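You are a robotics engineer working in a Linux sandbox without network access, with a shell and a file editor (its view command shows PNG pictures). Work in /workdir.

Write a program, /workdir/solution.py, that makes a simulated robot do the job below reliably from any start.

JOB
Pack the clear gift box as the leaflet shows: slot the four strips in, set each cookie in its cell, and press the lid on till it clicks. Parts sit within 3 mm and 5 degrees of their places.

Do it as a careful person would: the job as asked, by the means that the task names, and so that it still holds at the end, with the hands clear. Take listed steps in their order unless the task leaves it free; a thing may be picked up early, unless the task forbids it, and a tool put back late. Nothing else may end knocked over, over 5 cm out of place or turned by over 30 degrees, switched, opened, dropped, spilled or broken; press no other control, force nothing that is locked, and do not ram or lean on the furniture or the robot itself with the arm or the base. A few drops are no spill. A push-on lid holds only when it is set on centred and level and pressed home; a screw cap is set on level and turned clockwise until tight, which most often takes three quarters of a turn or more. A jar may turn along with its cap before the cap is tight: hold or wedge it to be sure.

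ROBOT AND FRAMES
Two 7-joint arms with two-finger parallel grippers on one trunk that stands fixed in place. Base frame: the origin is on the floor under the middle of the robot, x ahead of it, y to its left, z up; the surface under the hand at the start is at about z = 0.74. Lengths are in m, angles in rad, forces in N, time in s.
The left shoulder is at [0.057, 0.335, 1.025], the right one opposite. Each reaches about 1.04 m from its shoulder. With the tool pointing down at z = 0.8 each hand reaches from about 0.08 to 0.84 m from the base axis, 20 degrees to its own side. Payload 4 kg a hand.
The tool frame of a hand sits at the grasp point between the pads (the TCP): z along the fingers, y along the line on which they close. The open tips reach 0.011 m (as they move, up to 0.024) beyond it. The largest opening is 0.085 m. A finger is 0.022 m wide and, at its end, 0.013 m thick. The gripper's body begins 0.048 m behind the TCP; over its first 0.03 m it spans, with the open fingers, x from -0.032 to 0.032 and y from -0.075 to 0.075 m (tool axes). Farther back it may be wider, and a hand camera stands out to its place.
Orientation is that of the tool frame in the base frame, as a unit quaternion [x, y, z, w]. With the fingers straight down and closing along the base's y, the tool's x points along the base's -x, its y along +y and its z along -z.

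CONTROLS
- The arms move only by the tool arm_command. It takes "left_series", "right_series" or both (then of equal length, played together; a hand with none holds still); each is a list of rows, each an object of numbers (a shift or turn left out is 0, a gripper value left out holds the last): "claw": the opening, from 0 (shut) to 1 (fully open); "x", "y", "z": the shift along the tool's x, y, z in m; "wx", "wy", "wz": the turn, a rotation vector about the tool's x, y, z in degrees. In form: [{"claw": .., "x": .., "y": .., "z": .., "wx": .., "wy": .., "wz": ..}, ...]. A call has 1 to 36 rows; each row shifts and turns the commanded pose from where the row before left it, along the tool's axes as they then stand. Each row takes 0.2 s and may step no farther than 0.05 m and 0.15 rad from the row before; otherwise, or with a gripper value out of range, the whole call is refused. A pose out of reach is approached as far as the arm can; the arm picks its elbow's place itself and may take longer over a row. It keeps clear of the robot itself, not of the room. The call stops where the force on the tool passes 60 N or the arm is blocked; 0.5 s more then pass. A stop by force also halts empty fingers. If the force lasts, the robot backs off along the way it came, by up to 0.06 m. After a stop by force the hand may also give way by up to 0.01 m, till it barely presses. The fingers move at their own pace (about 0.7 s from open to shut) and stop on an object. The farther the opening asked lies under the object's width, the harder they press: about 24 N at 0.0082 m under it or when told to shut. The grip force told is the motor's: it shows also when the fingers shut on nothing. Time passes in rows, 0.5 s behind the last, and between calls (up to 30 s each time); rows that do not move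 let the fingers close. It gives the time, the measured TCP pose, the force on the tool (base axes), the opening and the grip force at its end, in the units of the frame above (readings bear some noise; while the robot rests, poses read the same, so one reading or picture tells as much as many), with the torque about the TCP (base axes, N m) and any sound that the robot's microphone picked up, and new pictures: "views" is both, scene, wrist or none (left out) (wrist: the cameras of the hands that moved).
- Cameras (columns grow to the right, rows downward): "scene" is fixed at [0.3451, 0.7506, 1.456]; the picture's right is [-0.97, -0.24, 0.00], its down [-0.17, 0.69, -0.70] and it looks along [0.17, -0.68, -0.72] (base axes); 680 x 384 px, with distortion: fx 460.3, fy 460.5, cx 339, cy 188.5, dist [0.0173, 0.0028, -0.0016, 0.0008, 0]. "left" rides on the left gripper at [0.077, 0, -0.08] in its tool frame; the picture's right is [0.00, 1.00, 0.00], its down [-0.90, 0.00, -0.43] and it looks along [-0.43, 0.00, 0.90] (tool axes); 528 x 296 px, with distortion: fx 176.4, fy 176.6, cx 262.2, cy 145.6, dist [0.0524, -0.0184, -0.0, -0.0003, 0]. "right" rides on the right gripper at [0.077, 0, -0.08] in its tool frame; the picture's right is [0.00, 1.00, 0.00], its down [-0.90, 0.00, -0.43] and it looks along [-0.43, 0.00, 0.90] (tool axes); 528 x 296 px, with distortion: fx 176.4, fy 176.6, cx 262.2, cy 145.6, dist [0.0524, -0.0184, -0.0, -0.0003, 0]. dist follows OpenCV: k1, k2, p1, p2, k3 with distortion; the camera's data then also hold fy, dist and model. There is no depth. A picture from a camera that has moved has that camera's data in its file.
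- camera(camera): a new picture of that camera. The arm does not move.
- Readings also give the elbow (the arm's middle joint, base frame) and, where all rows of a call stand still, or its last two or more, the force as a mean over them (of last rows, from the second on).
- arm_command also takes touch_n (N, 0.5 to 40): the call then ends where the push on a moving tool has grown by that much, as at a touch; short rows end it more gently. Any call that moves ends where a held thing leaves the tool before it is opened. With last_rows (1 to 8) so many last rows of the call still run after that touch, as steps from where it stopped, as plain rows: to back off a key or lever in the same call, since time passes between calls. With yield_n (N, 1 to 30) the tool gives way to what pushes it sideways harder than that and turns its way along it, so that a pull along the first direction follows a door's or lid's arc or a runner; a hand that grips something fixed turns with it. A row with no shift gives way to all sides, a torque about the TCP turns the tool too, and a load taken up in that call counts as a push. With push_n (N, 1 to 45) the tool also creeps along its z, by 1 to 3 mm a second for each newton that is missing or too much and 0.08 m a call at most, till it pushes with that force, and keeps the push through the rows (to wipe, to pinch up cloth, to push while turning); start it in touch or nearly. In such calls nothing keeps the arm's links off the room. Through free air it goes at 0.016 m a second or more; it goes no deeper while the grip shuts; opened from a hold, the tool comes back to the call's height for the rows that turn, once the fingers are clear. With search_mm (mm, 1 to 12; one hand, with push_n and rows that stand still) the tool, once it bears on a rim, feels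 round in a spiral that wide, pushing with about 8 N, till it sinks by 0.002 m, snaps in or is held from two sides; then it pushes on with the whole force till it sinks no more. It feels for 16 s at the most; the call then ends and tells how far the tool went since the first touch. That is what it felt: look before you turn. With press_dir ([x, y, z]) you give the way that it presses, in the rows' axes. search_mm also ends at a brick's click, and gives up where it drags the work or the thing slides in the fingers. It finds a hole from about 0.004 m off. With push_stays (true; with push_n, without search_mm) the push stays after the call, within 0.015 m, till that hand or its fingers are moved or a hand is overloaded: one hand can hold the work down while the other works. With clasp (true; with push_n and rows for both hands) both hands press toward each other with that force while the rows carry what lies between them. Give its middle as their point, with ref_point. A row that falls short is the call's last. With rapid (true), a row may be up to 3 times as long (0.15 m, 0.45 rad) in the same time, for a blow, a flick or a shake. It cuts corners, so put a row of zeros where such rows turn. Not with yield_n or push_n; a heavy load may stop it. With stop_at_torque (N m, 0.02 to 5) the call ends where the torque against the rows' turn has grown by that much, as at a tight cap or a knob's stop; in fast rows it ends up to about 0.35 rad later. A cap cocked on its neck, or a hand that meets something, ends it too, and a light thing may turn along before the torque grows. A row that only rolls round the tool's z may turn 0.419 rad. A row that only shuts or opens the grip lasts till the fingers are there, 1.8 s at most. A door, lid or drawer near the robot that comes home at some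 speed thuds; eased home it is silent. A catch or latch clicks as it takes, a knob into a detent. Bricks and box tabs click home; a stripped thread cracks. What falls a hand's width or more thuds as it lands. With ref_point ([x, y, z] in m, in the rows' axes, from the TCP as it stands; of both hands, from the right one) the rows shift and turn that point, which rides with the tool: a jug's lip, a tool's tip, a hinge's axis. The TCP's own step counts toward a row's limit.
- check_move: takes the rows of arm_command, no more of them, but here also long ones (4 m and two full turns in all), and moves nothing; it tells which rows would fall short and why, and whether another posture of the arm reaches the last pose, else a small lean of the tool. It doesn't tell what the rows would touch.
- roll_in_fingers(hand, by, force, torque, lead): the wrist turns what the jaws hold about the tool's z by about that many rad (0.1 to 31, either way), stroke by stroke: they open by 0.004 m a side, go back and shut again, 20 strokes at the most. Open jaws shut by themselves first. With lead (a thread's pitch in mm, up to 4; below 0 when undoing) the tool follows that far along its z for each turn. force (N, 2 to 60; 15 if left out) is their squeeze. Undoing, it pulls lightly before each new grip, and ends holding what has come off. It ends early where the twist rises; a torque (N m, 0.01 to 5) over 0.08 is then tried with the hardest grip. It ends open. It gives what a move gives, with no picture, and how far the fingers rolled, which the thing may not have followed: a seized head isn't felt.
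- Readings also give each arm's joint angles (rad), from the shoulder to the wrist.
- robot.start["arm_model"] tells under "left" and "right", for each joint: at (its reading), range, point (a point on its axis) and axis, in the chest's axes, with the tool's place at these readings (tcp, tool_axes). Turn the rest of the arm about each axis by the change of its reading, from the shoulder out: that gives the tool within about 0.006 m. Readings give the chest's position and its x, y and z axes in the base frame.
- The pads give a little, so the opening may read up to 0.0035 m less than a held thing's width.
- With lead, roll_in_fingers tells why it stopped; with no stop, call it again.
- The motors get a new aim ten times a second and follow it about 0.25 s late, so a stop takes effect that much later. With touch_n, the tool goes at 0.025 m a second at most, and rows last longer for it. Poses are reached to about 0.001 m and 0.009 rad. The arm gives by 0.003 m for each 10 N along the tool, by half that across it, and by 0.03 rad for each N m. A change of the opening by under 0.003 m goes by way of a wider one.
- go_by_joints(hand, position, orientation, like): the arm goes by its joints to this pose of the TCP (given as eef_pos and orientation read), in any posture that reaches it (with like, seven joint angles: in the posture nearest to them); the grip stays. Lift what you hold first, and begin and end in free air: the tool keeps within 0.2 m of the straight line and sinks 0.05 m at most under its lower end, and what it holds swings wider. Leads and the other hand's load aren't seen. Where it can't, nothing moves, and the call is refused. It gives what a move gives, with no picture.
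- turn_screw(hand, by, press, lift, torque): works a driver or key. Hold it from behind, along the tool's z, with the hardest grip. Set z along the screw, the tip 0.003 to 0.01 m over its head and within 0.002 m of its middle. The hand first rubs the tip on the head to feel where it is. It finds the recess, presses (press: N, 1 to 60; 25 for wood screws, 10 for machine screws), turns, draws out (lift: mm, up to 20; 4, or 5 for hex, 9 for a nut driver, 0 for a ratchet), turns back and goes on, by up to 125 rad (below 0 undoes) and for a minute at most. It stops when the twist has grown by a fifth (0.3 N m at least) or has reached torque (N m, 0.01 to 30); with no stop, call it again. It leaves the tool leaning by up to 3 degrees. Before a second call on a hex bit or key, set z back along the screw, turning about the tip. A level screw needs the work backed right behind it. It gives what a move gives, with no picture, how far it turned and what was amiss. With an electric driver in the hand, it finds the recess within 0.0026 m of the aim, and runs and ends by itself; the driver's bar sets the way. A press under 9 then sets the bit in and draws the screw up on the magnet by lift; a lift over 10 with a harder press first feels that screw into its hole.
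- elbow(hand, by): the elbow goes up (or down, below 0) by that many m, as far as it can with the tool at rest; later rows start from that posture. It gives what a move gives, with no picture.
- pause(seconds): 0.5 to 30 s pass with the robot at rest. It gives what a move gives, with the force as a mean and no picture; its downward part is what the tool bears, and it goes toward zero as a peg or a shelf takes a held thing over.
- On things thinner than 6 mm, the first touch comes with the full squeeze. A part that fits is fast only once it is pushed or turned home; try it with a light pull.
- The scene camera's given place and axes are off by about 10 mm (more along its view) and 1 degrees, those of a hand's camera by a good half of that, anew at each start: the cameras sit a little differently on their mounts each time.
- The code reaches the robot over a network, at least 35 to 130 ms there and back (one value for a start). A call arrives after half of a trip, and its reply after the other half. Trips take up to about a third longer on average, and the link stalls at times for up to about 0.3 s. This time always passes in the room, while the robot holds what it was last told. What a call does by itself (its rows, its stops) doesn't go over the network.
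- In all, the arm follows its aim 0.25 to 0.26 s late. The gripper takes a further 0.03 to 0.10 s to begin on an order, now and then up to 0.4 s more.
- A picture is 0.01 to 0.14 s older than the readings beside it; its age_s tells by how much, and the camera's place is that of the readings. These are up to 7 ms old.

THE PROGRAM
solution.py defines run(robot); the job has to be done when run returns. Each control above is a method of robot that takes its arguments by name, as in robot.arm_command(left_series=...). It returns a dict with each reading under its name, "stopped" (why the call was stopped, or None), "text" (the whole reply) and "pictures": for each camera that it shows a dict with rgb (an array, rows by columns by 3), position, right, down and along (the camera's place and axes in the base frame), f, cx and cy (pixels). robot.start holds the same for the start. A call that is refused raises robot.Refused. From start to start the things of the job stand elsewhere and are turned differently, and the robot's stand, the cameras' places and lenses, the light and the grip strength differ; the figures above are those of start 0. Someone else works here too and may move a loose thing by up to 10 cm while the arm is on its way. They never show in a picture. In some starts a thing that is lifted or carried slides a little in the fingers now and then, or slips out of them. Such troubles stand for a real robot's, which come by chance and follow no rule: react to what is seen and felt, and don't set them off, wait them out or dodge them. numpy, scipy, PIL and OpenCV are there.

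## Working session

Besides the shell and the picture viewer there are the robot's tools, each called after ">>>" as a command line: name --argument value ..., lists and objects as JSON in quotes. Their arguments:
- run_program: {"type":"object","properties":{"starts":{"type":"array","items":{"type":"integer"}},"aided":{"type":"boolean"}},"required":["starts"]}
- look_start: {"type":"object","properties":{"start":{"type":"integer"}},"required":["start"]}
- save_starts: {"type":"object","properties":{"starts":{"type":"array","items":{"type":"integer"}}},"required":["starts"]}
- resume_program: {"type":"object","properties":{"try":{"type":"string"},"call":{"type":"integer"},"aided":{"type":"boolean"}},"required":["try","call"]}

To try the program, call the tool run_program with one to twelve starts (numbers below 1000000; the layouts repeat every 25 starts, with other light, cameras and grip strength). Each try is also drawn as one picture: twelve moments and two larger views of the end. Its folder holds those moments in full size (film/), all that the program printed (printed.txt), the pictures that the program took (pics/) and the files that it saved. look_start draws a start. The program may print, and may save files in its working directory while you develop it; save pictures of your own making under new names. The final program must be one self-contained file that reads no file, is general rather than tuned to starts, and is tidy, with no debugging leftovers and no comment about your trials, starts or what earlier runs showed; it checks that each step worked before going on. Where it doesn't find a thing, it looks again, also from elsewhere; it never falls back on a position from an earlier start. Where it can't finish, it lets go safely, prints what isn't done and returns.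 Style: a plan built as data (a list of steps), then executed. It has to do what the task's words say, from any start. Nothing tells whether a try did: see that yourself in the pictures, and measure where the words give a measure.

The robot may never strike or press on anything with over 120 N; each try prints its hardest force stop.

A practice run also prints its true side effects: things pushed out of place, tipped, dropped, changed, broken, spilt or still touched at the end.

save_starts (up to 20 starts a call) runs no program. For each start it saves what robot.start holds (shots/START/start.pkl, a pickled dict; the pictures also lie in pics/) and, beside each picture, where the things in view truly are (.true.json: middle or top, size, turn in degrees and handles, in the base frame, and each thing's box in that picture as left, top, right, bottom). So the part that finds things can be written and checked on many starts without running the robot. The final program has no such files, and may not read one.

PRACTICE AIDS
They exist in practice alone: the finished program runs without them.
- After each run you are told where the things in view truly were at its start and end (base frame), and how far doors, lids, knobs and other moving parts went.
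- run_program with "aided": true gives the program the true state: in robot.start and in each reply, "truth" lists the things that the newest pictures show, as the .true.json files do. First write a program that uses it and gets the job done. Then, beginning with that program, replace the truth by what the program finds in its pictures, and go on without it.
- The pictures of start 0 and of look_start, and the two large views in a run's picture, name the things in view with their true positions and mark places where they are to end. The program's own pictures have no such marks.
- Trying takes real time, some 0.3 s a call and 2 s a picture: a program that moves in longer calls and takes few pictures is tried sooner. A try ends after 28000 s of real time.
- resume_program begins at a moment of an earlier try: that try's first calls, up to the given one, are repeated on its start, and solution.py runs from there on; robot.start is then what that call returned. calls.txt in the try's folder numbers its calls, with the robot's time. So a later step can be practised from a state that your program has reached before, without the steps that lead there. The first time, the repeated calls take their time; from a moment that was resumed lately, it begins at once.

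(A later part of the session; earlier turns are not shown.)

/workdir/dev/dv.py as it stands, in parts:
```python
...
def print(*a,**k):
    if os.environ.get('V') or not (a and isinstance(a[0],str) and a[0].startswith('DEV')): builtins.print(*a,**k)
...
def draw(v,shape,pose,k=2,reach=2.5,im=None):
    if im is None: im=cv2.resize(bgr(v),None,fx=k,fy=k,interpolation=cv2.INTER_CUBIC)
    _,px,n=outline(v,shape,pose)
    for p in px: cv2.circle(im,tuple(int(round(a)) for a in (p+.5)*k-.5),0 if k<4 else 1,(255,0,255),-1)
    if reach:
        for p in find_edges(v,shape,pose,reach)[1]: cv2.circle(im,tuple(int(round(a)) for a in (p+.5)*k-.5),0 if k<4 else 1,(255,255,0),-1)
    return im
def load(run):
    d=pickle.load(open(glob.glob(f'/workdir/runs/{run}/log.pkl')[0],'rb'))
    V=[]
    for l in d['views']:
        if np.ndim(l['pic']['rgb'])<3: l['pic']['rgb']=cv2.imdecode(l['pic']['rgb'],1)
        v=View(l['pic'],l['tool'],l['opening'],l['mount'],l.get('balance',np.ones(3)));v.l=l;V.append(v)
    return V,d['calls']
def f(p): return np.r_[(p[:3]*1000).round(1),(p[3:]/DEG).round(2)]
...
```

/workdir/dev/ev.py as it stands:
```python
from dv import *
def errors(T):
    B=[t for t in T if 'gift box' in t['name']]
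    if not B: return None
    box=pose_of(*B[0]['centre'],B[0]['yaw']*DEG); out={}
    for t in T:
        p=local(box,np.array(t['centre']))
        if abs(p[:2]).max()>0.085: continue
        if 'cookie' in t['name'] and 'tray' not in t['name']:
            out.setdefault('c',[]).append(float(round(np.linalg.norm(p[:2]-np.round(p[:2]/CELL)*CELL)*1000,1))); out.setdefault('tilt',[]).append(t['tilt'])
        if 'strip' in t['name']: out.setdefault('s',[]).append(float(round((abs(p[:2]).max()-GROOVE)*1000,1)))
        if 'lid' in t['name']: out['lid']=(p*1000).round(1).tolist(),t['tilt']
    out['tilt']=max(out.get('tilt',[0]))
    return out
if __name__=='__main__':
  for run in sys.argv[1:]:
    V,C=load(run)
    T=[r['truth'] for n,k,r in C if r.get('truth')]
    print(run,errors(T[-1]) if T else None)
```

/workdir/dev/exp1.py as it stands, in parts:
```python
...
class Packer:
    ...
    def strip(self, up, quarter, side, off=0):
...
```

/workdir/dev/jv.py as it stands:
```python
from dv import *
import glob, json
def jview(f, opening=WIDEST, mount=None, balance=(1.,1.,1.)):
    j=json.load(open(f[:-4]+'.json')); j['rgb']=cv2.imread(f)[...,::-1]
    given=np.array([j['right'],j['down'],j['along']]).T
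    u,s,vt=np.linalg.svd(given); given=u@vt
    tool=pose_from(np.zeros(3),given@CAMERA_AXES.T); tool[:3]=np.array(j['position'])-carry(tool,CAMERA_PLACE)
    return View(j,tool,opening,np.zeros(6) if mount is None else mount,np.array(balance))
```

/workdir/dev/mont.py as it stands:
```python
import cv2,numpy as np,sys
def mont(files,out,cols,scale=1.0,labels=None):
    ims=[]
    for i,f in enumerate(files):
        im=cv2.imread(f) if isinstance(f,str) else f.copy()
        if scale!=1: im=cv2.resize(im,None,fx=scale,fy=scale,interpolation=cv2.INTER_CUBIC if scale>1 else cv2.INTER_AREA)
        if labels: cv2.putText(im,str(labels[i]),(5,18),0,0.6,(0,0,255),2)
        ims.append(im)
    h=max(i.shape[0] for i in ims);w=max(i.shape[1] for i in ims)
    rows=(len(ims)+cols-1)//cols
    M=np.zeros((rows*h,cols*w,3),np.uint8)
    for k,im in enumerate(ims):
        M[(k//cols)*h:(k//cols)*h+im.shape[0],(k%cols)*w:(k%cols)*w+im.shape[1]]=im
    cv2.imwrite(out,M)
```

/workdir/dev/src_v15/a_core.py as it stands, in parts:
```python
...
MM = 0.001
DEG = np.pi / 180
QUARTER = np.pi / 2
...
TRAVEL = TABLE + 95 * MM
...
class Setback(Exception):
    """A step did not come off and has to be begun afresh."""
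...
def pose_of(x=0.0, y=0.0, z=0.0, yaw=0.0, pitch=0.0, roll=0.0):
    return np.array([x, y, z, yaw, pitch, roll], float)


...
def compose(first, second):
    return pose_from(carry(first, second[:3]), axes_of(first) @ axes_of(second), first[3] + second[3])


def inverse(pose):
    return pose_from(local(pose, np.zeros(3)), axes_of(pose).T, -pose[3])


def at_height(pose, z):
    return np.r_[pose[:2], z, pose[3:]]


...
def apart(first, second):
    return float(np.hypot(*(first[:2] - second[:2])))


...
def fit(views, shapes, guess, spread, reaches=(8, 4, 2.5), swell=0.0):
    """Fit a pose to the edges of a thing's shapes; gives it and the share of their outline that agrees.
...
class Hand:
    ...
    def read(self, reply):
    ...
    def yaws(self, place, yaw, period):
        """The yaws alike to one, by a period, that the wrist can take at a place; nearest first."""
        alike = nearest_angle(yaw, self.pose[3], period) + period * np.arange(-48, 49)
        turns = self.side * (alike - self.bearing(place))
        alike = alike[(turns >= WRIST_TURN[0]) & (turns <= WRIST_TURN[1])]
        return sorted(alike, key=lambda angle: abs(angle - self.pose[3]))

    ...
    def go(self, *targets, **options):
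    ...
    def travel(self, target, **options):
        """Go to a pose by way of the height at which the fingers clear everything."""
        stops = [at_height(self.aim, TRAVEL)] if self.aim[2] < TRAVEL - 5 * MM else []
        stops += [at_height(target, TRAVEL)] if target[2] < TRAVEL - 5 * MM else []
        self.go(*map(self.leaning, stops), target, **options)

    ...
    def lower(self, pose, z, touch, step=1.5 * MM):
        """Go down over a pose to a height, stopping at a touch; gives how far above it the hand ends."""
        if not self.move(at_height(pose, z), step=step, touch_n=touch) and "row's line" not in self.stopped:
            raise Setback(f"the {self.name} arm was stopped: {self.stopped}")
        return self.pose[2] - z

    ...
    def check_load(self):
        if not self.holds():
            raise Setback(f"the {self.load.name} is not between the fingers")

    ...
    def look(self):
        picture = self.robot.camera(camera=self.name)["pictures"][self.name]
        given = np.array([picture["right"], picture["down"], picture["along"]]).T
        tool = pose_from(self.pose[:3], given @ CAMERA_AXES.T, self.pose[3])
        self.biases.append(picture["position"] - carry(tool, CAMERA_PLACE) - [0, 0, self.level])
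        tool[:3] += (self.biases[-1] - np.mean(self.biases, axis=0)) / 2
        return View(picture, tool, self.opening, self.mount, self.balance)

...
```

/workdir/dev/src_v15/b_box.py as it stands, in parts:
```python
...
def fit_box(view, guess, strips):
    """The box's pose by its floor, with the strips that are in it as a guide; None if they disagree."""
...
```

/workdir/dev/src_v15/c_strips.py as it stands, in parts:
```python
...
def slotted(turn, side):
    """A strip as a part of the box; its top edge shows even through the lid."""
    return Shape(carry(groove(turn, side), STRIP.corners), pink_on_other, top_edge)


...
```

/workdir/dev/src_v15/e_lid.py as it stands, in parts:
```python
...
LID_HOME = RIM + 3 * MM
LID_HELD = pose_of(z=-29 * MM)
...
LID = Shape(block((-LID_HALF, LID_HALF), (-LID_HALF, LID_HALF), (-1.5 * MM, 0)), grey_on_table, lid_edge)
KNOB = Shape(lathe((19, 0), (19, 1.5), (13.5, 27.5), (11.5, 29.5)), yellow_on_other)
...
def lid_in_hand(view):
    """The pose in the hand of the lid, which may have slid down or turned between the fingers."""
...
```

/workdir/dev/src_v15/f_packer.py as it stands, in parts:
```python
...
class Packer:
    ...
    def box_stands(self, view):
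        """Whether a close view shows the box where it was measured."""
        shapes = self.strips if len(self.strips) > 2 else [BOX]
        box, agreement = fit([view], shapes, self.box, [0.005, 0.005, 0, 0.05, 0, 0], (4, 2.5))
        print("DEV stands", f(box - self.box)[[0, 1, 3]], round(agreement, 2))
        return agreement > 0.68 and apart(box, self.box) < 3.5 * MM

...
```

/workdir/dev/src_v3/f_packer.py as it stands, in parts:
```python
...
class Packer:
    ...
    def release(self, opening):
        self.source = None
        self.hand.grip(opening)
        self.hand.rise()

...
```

View /workdir/dev/m1.png

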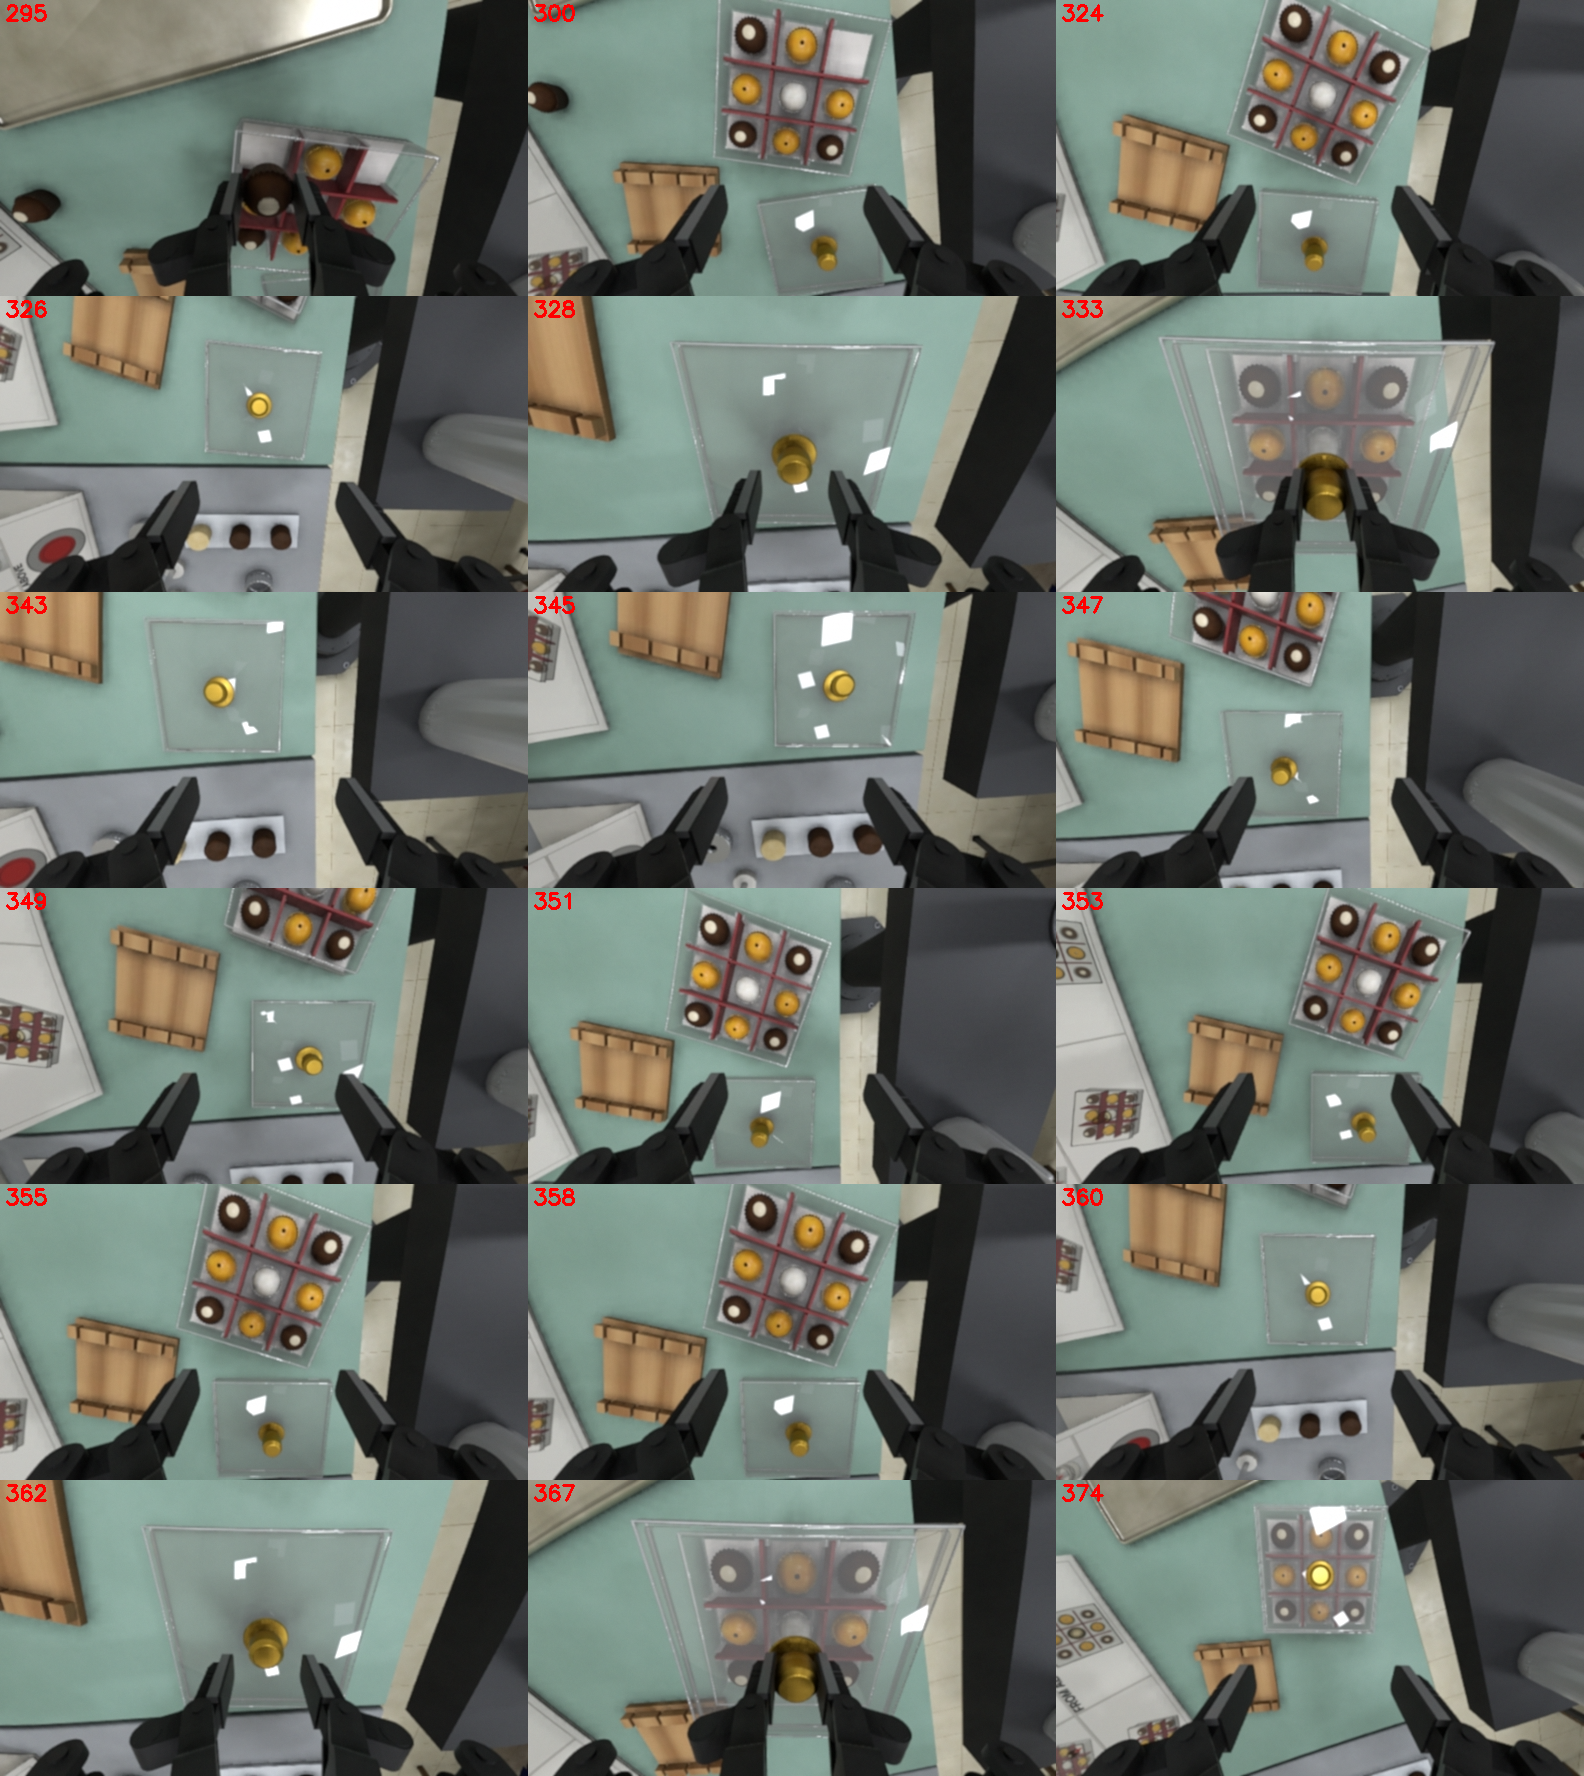

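```bash
cd /workdir/dev; cat > l554b.py <<'E'
from dv import *
from jv import jview
R='/workdir/runs/063_start554/pics/'
m,bal,b0=pickle.load(open('/tmp/m554.pkl','rb'))
S=[slotted(t,s) for t in (QUARTER,0.0) for s in (1,-1)]
ims=[]
for n0,n1 in (('324','333'),('358','367')):
    b=fit_box(jview(R+n0+'_left.png',mount=m,balance=bal),b0,S); print(n0,f(b))
    v=jview(R+n1+'_left.png',0.027,mount=m,balance=bal)
    bb,ab=fit([v],S,b,[0.005,0.005,0,0.05,0,0],(4,2.5)); print('  ',n1,f(bb),round(ab,2),apart(bb,b)*1000,'tool',f(v.tool))
    h=lid_in_hand(v); print('   held',f(h))
    guess = compose(v.tool, LID_HELD - pose_of(z=4 * MM))
    knob,ak = fit([v], [KNOB], guess, [0, 0, 0.008, 0, 0, 0], (14, 8, 4, 2.5), swell=1.3); print('   knob',f(compose(inverse(v.tool),knob)),ak)
    for turn in (0,4,-4,8,-8):
        l,a=fit([v], [LID], compose(knob, pose_of(yaw=turn * DEG)), [0.002, 0, 0.002, 0.03, 0.02, 0], (5, 2.5)); print('     ',turn,f(compose(inverse(v.tool),l)),round(a,2))
    l,a=fit([v],[LID],compose(v.tool,LID_HELD),[0.005,0.002,0.003,0.03,0.03,0]); print('   old',f(compose(inverse(v.tool),l)),round(a,2))
    ims.append(draw(v,LID,compose(v.tool,h),k=4)[100:1000,350:1800])
cv2.imwrite('m1.png',np.vstack(ims))
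E
python l554b.py; grep -n -i "lid" notes* 2>/dev/null | head; ls
```

```text
324 [374.    54.2  743.6  -22.48  -0.     0.  ]
   333 [373.3   55.6  743.6  -22.35  -0.     0.  ] 0.86 1.620588377389584 tool [373.7   54.1  835.5   67.7   -0.11  -0.11]
   held [  1.2    0.1  -28.5    0.03   0.48   0.  ]
   knob [  0.   -0.  -28.9   0.   -0.    0. ] 0.75
      0 [  1.3   -0.   -28.5   -0.     0.49   0.  ] 0.81
      4 [  1.2    0.1  -28.5    0.03   0.48   0.  ] 0.83
      -4 [  1.2   -0.1  -28.5   -0.1    0.49   0.  ] 0.73
      8 [  0.8    0.1  -28.     1.     0.56   0.  ] 0.32
      -8 [  0.7   -0.1  -28.9   -5.9    0.51   0.  ] 0.16
   old [  1.3    0.4  -28.3   -0.     0.25   0.  ] 0.86
358 [373.4   54.2  743.6  -22.49  -0.     0.  ]
   367 [373.3   55.5  743.6  -22.38  -0.     0.  ] 0.85 1.3581789183887265 tool [373.7   53.6  835.4   67.68   0.01   0.09]
   held [  0.9   -0.   -29.2   -0.07   0.29   0.  ]
   knob [ -0.  -0. -30.  -0.  -0.   0.] 0.75
      0 [  0.9   -0.   -29.2   -0.07   0.29   0.  ] 0.88
      4 [  0.9    0.1  -29.2   -0.05   0.28   0.  ] 0.87
      -4 [  0.8   -0.1  -29.1   -0.2    0.31   0.  ] 0.77
      8 [  0.8    0.1  -29.3    5.16   0.49   0.  ] 0.17
      -8 [  1.    -0.1  -29.6   -5.26   0.36   0.  ] 0.18
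   old [  0.9    0.1  -29.1   -0.06   0.24   0.  ] 0.88
a0.txt
a1.txt
ba1.py
ba2.py
ba3.py
ba4.py
base.py
c1.py
c2.py
c3.py
c4.py
c5.py
c6.py
c7.py
cal.py
ck.py
drop.py
drop2.py
drop3.py
drop4.py
dv.py
e1.py
e2.py
e3.py
e4.py
e5.py
e6.py
e7.py
ed.py
end44.py
end45.py
ev.py
ev2.py
exp1.py
exp2.py
exp3.py
exp4.py
exp5.py
exp6.py
exp7.py
explore1.py
explore2.py
explore3.py
explore4.py
explore5.py
explore6.py
expo.py
final_v12.py
final_v13.py
final_v14.py
final_v15.py
geo1.py
incell.pkl
jv.py
kin.py
l542.py
l542b.py
l554.py
l554b.py
l559.py
l559b.py
lastpics.py
ld.py
lh.pkl
lh0.py
lh1.py
lh2.py
lh3.py
liddrop.py
liddrop2.py
liddrop3.py
ly.py
ly0.png
ly1.png
ly2.png
ly2.py
ly3.png
m1.png
m2.png
m3.png
m4.png
mkfinal.py
mkld.py
mont.py
o1.png
o2.png
p522.py
q.py
q2.py
r0.pkl
r1.pkl
reach.py
s1.py
s2.py
s3.py
s4.py
s5.py
s6.py
s7.py
sm.sh
src
src_v10
src_v11
src_v12
src_v13
src_v14
src_v15
src_v3
src_v4
src_v5
src_v6
src_v7
src_v8
src_v9
summ.py
sv1.py
t1.py
t10.py
t11.py
t12.py
t13.py
t14.py
t15.py
t16.py
t17.py
t18.py
t19.py
t2.py
t20.py
t3.py
t4.py
t5.py
t6.py
t7.py
t8.py
t9.py
through.py
trk.py
truth.py
vis.py
w2.py
w278.py
w3.py
w4.py
w5.py
wb.pkl
wb.py
wb2.py
wd.py
whites.py
wrap.py
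x006.npy
y006_0.npy
y006_1.npy
```

View /workdir/dev/m1.png

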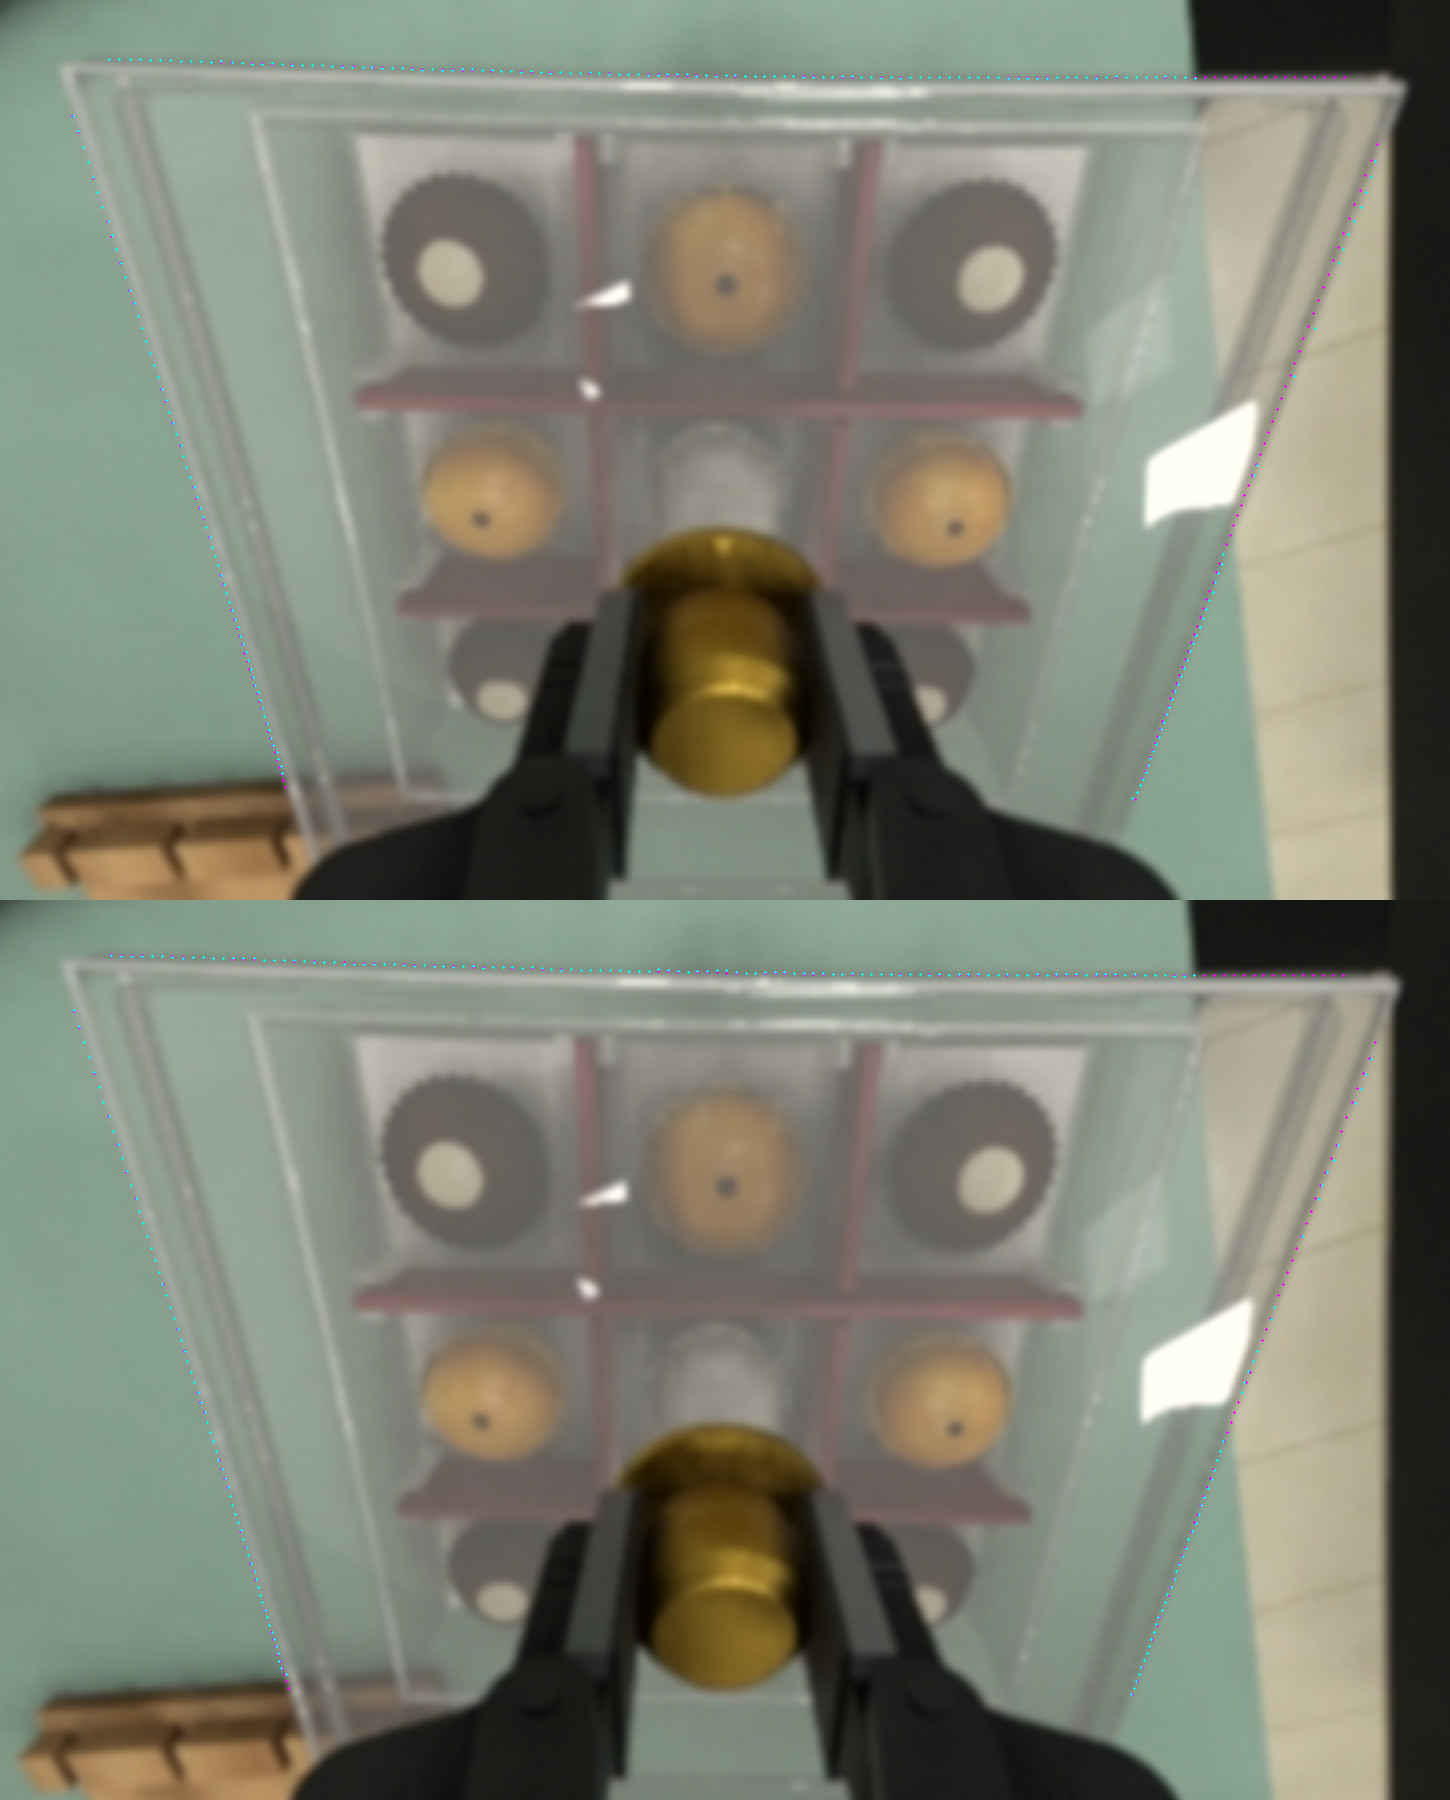

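```bash
cd /workdir/dev; cat liddrop3.py; cat mkfinal.py; ls src; diff -r src src_v15 && echo same; grep -n "press_home" -r src wrap.py; ls -d ../runs/05[6-9]* ../runs/06[12]*; cat ../runs/062_start307/printed.txt | head -20
```

```text
# ---- experiment: a wrong box pose with the lid in hand, then a wrong pose of the lid in the hand
_pick, _held, _seen = Packer.pick_lid, lid_in_hand, []
def _picking(self):
    _pick(self)
    if not _seen:
        _seen.append(1)
        rng = np.random.default_rng(int(abs(self.box[0]) * 1e6))
        turn, length = rng.uniform(0, 6.28), rng.choice([0.03, 0.06, 0.1])
        self.box = self.box + pose_of(length * np.cos(turn), length * np.sin(turn), 0, rng.uniform(-0.2, 0.2))
        print("SHIFT", length)
def lid_in_hand(view):
    held = _held(view)
    if len(_seen) == 1:
        _seen.append(2)
        print("SKEW")
        return held + pose_of(5 * MM, 0, 0, 5 * DEG)
    return held
Packer.pick_lid = _picking
import glob, re, ast, sys, builtins
text = "".join(open(n).read() for n in sorted(glob.glob("src/*.py")))
lines = [l for l in text.split("\n") if 'print("DEV' not in l and "# DEV" not in l]
text = re.sub(r"\n{4,}", "\n\n\n", "\n".join(lines)).rstrip() + "\n"
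text = re.sub(r"(\w+), agreement = (fit\(.*\))  # ONLYPOSE", r"\1 = \2[0]", text)
out = sys.argv[1] if len(sys.argv) > 1 else "../solution.py"
open(out, "w").write(text)
tree = ast.parse(text)
loads = {n.id for n in ast.walk(tree) if isinstance(n, ast.Name) and isinstance(n.ctx, ast.Load)} | {n.attr for n in ast.walk(tree) if isinstance(n, ast.Attribute) and isinstance(n.ctx, ast.Load)}
stores = {n.id for n in ast.walk(tree) if isinstance(n, ast.Name) and isinstance(n.ctx, ast.Store)} | {n.arg for n in ast.walk(tree) if isinstance(n, ast.arg)} | {n.name for n in ast.walk(tree) if isinstance(n, (ast.FunctionDef, ast.ClassDef, ast.ExceptHandler))} | {(a.asname or a.name) for n in ast.walk(tree) if isinstance(n, (ast.Import, ast.ImportFrom)) for a in n.names}
print("undefined", {n.id for n in ast.walk(tree) if isinstance(n, ast.Name) and isinstance(n.ctx, ast.Load)} - stores - set(dir(builtins)))
print("never read", (stores | {n.attr for n in ast.walk(tree) if isinstance(n, ast.Attribute) and isinstance(n.ctx, ast.Store)}) - loads)
for fn in ast.walk(tree):
    if isinstance(fn, ast.FunctionDef):
        st = {n.id for n in ast.walk(fn) if isinstance(n, ast.Name) and isinstance(n.ctx, ast.Store)} | {a.arg for a in fn.args.args}
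        ld = {n.id for n in ast.walk(fn) if isinstance(n, ast.Name) and isinstance(n.ctx, ast.Load)}
        if st - ld - {"_", "self"}: print("unused in", fn.name, st - ld - {"_", "self"})
print(len(text.split("\n")), "lines; over 120:", sum(len(l) > 120 for l in text.split("\n")), "max", max(map(len, text.split("\n"))))
a_core.py
b_box.py
c_strips.py
d_cookies.py
e_lid.py
f_packer.py
g_plan.py
same
src/f_packer.py:461:    def press_home(self, home):
src/f_packer.py:493:        self.press_home(compose(seat, inverse(lid_in_hand(view))))
../runs/056_start228
../runs/057_start290
../runs/057_start291
../runs/057_start292
../runs/057_start293
../runs/057_start294
../runs/057_start295
../runs/057_start296
../runs/057_start297
../runs/058_start290
../runs/058_start292
../runs/058_start297
../runs/058_start298
../runs/058_start299
../runs/058_start300
../runs/058_start301
../runs/058_start302
../runs/059_start290
../runs/059_start303
../runs/059_start304
../runs/059_start305
../runs/061_start105
../runs/061_start260
../runs/061_start306
../runs/061_start307
../runs/061_start308
../runs/061_start542
../runs/062_start260
../runs/062_start307
../runs/062_start308
../runs/062_start542
24 e the right camera on the box: the views of the box disagree
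321 SHIFT 0.06
323 press the lid on: the box has shifted
358 SKEW
360 press the lid on: the lid rests on the rim
397 The box is packed and shut.
```

```bash
cd /workdir/dev; cat wrap.py; cat ev2.py | head -40
```

```text
# ---- development wrapper: logs every call and view
import pickle as _pickle, traceback as _traceback, builtins as _b
np.set_printoptions(precision=4, suppress=True, linewidth=200)
_run = run
_VIEWS, _CALLS, _LINES = [], [], []
def print(*a):
    line = " ".join(map(str, a))
    _LINES.append(f"{len(_CALLS):3d} " + line.replace("DEV ", ""))
    if not line.startswith("DEV") and "dropped" not in line:
        _b.print(len(_CALLS), line[-60:])
_look = Hand.look
def _logged_look(self):
    view = _look(self)
    rep = _CALLS[-1][2]
    _VIEWS.append(dict(n=len(_CALLS), hand=self.name, tool=view.tool.copy(), opening=view.opening, mount=view.mount.copy(), balance=self.balance.copy(),
                       pic=rep["pictures"][self.name], truth=rep.get("truth"),
                       where=[f.name for f in _traceback.extract_stack()[-6:-1]]))
    return view
Hand.look = _logged_look
class _Robot:
    def __init__(self, robot):
        self._robot, self.start, self.Refused = robot, robot.start, robot.Refused
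    def __getattr__(self, name):
        def call(**kw):
            rep = getattr(self._robot, name)(**kw)
            _CALLS.append((name, kw, rep))
            if rep.get("heard"): print("DEV HEARD", rep["heard"])
            return rep
        return call
def run(robot):
    try:
        _run(_Robot(robot))
    finally:
        open("dev.txt", "w").write("\n".join(_LINES) + "\n")
        for v in _VIEWS: v["pic"] = dict(v["pic"], rgb=cv2.imencode(".png", np.uint8(v["pic"]["rgb"]))[1])
        _pickle.dump(dict(views=_VIEWS, calls=[(n, k, {a: b for a, b in r.items() if a != "pictures"}) for n, k, r in _CALLS]), open("log.pkl", "wb"))
from ev import *
for run in sorted(glob.glob('../runs/'+sys.argv[1]+'_*')):
    V,C=load(run.split('/')[-1])
    T=[r['truth'] for n,k,r in C if r.get('truth')]
    E=[e for e in map(errors,T[-14:]) if e and len(e.get('c',[]))==9]
    last=errors(T[-1])
    e=E[-1] if E else last
    print(run[-8:],len(e.get('c',[])),'max c',max(e.get('c',[9])),'s',max(map(abs,e.get('s',[9]))),'tilt',e['tilt'],last.get('lid'))
```

```bash
cd /workdir/dev; sed -n 455,505p src/f_packer.py; grep -n "ENTRY_SHIFTS" src/*.py
```

```text
        hand.take("lid", lid, KNOB_WIDTH, grasp)
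        yaw = hand.yaws(self.lid, self.lid[3] + grasp[3] - lid[3], QUARTER)[0]
        hand.load.source = pose_of(*self.lid[:2], LID_TOP - LID_HELD[2], yaw)
        hand.go(*(hand.leaning(at_height(pose, TRAVEL + 40 * MM)) for pose in (grasp, hand.load.source)), step=0.02)
        hand.put_back()

    def press_home(self, home):
        """Lower the lid onto the box and press until it clicks."""
        hand = self.hand
        hand.go(at_height(home, home[2] + 13 * MM), step=0.01)
        gap = hand.lower(home, home[2] - 3 * MM, touch=3, step=MM) - 3 * MM
        print("DEV lid touch", f(hand.pose - home), hand.heard)
        if gap > 4.5 * MM:
            raise Setback("the lid rests on the rim")
        for force in (22, 30, 40):
            hand.lower(home, hand.aim[2] - 20 * MM, touch=force, step=MM)
            print("DEV lid press", force, f(hand.pose - home), hand.force, hand.heard)
            if "snap" in hand.heard:
                return
        raise Setback("the lid does not click")

    def press_lid(self, slack, *cells):
        """Put the lid on; after a setback, begin again with the lid on the table and the cookies checked afresh."""
        hand = self.left
        if hand.load:
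            hand.put_back()
        if self.lid is not None:
            self.retrieve_lid()
            self.centre_cookies(slack, *cells)
        self.use(hand)
        self.see_box()
        self.pick_lid()
        seat = pose_of(*self.box[:2], LID_HOME, hand.yaws(self.box, self.box[3], QUARTER)[0])
        hand.travel(at_height(seat, TRAVEL), step=0.025)
        view = hand.look()
        hand.check_load()
        if not self.box_stands(view):
            raise Setback("the box has shifted")
        self.press_home(compose(seat, inverse(lid_in_hand(view))))
        hand.release(45 * MM)

    def check_lid(self):
        """From well above, with the hand clear, see that the lid's knob stands over the middle of the box."""
        view = self.hand.look_down(self.box, 0.3)
        knob, agreement = fit([view], [KNOB], at_height(self.box, LID_HOME), [0.005, 0.005, 0, 0, 0, 0], swell=1.3)
        print("DEV shut", f(knob - self.box)[:2], round(agreement, 2))
        if agreement < 0.45 or apart(knob, self.box) > 5 * MM:
            self.see_box()
            raise Setback("the lid does not show in the middle of the box")


src/f_packer.py:7:ENTRY_SHIFTS = np.array([0, 0, 0.7, -0.7, 0, 1.4, -1.4, 0.7, -0.7, 2, -2]) * MM
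src/f_packer.py:268:        for shift in ENTRY_SHIFTS:
```

```bash
cd /workdir/dev; python - <<'E'
import re
p='src/f_packer.py'; s=open(p).read()
old=s[s.index('    def press_home(self, home):'):s.index('        for force in (22, 30, 40):')]
new='''    def align_lid(self):
        """Carry the lid over the box, which must show through it from one side or another; gives the hand's goal."""
        hand = self.hand
        for yaw in hand.yaws(self.box, self.box[3], QUARTER)[:2]:
            seat = pose_of(*self.box[:2], LID_HOME, yaw)
            hand.travel(at_height(seat, TRAVEL), step=0.025)
            view = hand.look()
            hand.check_load()
            if self.box_stands(view):
                return compose(seat, inverse(lid_in_hand(view)))
        raise Setback("the box has shifted")

    def lower_lid(self, goal):
        """Lower the lid over the rim, shifting it a little while it rests on it; gives the hand's pose for home."""
        hand = self.hand
        for shift in LID_SHIFTS:
            home = compose(goal, pose_of(*shift))
            above = at_height(home, home[2] + 13 * MM)
            hand.go(above, step=0.01)
            gap = hand.lower(home, home[2] - 3 * MM, touch=3, step=MM) - 3 * MM
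            print("DEV lid touch", f(hand.pose - home), hand.heard)
            if gap < 4.5 * MM:
                return home
            hand.go(above, step=0.01)
            hand.check_load()
        raise Setback("the lid rests on the rim")

    def press_home(self, home):
        """Press the lid down until it clicks."""
        hand = self.hand
'''
s=s.replace(old,new)
old=s[s.index('        seat = pose_of(*self.box[:2], LID_HOME, hand.yaws(self.box, self.box[3], QUARTER)[0])'):s.index('        hand.release(45 * MM)')]
s=s.replace(old,'        self.press_home(self.lower_lid(self.align_lid()))\n')
s=s.replace('2, -2]) * MM\n','2, -2]) * MM\nLID_SHIFTS = np.array([(0, 0), (1.8, 0), (-1.8, 0), (0, 1.8), (0, -1.8)]) * MM\n',1)
open(p,'w').write(s)
E
diff -r src_v15 src; python mkfinal.py /tmp/x.py; grep -h "lid touch" ../runs/0[56]*/dev.txt | awk '{$1="";print}' | head -70
```

```text
diff -r src_v15/f_packer.py src/f_packer.py
7a8
> LID_SHIFTS = np.array([(0, 0), (1.8, 0), (-1.8, 0), (0, 1.8), (0, -1.8)]) * MM
460a462,488
>     def align_lid(self):
>         """Carry the lid over the box, which must show through it from one side or another; gives the hand's goal."""
>         hand = self.hand
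>         for yaw in hand.yaws(self.box, self.box[3], QUARTER)[:2]:
>             seat = pose_of(*self.box[:2], LID_HOME, yaw)
>             hand.travel(at_height(seat, TRAVEL), step=0.025)
>             view = hand.look()
>             hand.check_load()
>             if self.box_stands(view):
>                 return compose(seat, inverse(lid_in_hand(view)))
>         raise Setback("the box has shifted")
> 
>     def lower_lid(self, goal):
>         """Lower the lid over the rim, shifting it a little while it rests on it; gives the hand's pose for home."""
>         hand = self.hand
>         for shift in LID_SHIFTS:
>             home = compose(goal, pose_of(*shift))
>             above = at_height(home, home[2] + 13 * MM)
>             hand.go(above, step=0.01)
>             gap = hand.lower(home, home[2] - 3 * MM, touch=3, step=MM) - 3 * MM
>             print("DEV lid touch", f(hand.pose - home), hand.heard)
>             if gap < 4.5 * MM:
>                 return home
>             hand.go(above, step=0.01)
>             hand.check_load()
>         raise Setback("the lid rests on the rim")
> 
462c490
<         """Lower the lid onto the box and press until it clicks."""
---
>         """Press the lid down until it clicks."""
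464,468d491
<         hand.go(at_height(home, home[2] + 13 * MM), step=0.01)
<         gap = hand.lower(home, home[2] - 3 * MM, touch=3, step=MM) - 3 * MM
<         print("DEV lid touch", f(hand.pose - home), hand.heard)
<         if gap > 4.5 * MM:
<             raise Setback("the lid rests on the rim")
487,493c510
<         seat = pose_of(*self.box[:2], LID_HOME, hand.yaws(self.box, self.box[3], QUARTER)[0])
<         hand.travel(at_height(seat, TRAVEL), step=0.025)
<         view = hand.look()
<         hand.check_load()
<         if not self.box_stands(view):
<             raise Setback("the box has shifted")
<         self.press_home(compose(seat, inverse(lid_in_hand(view))))
---
>         self.press_home(self.lower_lid(self.align_lid()))
undefined set()
never read {None, '__init__', '_'}
unused in top_edge {'eye'}
unused in top_and_ends {'eye'}
unused in lid_edge {'eye'}
1517 lines; over 120: 0 max 120
 lid touch [-0.3 0. 1.3 -0.3 0.2 0.1]
 lid touch [-0.3 0.8 1.4 0. -0.1 -0.1]
 lid touch [-0.6 0.9 1.4 0.2 0.1 0.3]
 lid touch [-0. 0. 0.8 -0.1 0.1 0.2]
 lid touch [ 0.5 -0.3 1.4 0.1 0. 0.2]
 lid touch [ 0.6 -0. 1.8 -0.4 0.1 -0. ]
 lid touch [-0.2 -0.1 1.2 -0.1 0.1 -0.1]
 lid touch [ 0.5 0.2 1.2 0.1 0.2 -0. ]
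 lid touch [ 0.4 0.5 0.8 0.1 -0.1 -0. ]
 lid touch [ 0.1 -0.1 1.3 0.3 0.2 -0.1]
 lid touch [ 0.9 -0.3 1.6 0.1 -0.1 -0.1]
 lid touch [ 0.1 0.3 1.2 -0.1 0.3 0.1]
 lid touch [-0.4 -0.8 1.3 0. 0.1 0.1]
 lid touch [-0.4 0.2 1.3 0.1 0.1 -0. ]
 lid touch [-0.7 0.4 1.1 0. 0.2 0.1]
 lid touch [-0.1 -0.3 1. 0.2 0.2 0. ]
 lid touch [ 0.3 0. 1.1 0.1 0.1 -0.3]
 lid touch [ 0.8 -0.3 1.3 -0. -0.1 -0. ]
 lid touch [ 0.1 -0.4 1.3 -0.1 0.1 -0.1]
 lid touch [ 0.2 -0.6 5.4 -0.2 -0.2 -0.1]
 lid touch [ 0.5 0.3 1.4 0. -0.1 0. ]
 lid touch [-0.3 -0.4 1.6 -0. 0.3 0.1]
 lid touch [-0.4 -0.4 1.3 0.4 0.1 0.1]
 lid touch [ 0.5 -0.3 0.6 -0.2 0.1 -0. ]
 lid touch [-0.3 0.5 0.8 -0.2 0.3 -0.1]
 lid touch [-0.5 -0.7 5.6 0.1 0.3 -0.2]
 lid touch [ 0.6 -0.8 1.1 0.1 0.1 0.1]
 lid touch [-0.8 -0.4 1.4 -0.1 0.2 0.1]
 lid touch [ 0.2 -0.6 1.7 0.2 0.1 -0.1]
 lid touch [ 0.4 -0.1 0.8 -0.1 0.2 0.2]
 lid touch [-0.1 -0.2 -1.1 0.1 0.1 -0.1]
 lid touch [ 0. -0.8 1. 0.2 0.1 0.1]
 lid touch [ 0. 0.3 1.5 -0.2 -0. 0. ]
 lid touch [ 0.2 -0.1 1.4 0.3 0.1 0.1]
 lid touch [ 0.1 0.1 1.4 0.1 0.1 -0. ]
 lid touch [-0.1 0.2 1.4 0.1 0.2 -0.1]
 lid touch [ 0.1 0.2 1.2 -0.1 0.2 0.1]
 lid touch [-0.4 0.2 1.5 -0.2 0.1 -0. ]
 lid touch [ 0.7 -0.1 1. 0. 0.1 -0.1]
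 lid touch [-0.1 0.8 1.1 -0.3 0.2 -0. ]
 lid touch [-0.2 0.4 1.1 0. -0. -0.1]
 lid touch [ 0.3 -0.5 1.3 -0.1 0. -0.1]
 lid touch [ 0.1 -1.1 8.5 -0.2 0.2 -0.1]
 lid touch [ 0.3 -0.3 1.2 0. -0.1 0. ]
 lid touch [-1.3 -0.6 8.5 0.1 0.1 -0.1]
 lid touch [ 0.5 -0.1 1.4 -0.2 0. 0.2]
 lid touch [ 0.2 -0.2 9.1 0.3 0.2 -0.1]
 lid touch [ 0.4 -0.3 1.6 0. 0.3 -0. ]
 lid touch [-0.1 -0.6 8.8 0.3 0.1 0. ]
 lid touch [-0.2 0.4 1.4 -0.1 -0.1 -0. ]
```

```bash
cd /workdir/dev; python - <<'E'
import glob,cv2,numpy as np
ims=[]
for r in ('055_start534','055_start535','044_start506','060_start543'):
    L=sorted(glob.glob(f'../runs/{r}/pics/*_left.png')); print(r,open(f'../runs/{r}/printed.txt').read().strip().split('\n')[-1],L[-1][-12:])
    ims.append(cv2.resize(cv2.imread(L[-1])[10:190,170:350],None,fx=2.5,fy=2.5,interpolation=cv2.INTER_CUBIC))
cv2.imwrite('m1.png',np.hstack(ims))
E
```

```text
055_start534 The box is packed and shut. 357_left.png
055_start535 The box is packed and shut. 314_left.png
044_start506 The box is packed and shut. 336_left.png
060_start543 The box is packed and shut. 321_left.png
```

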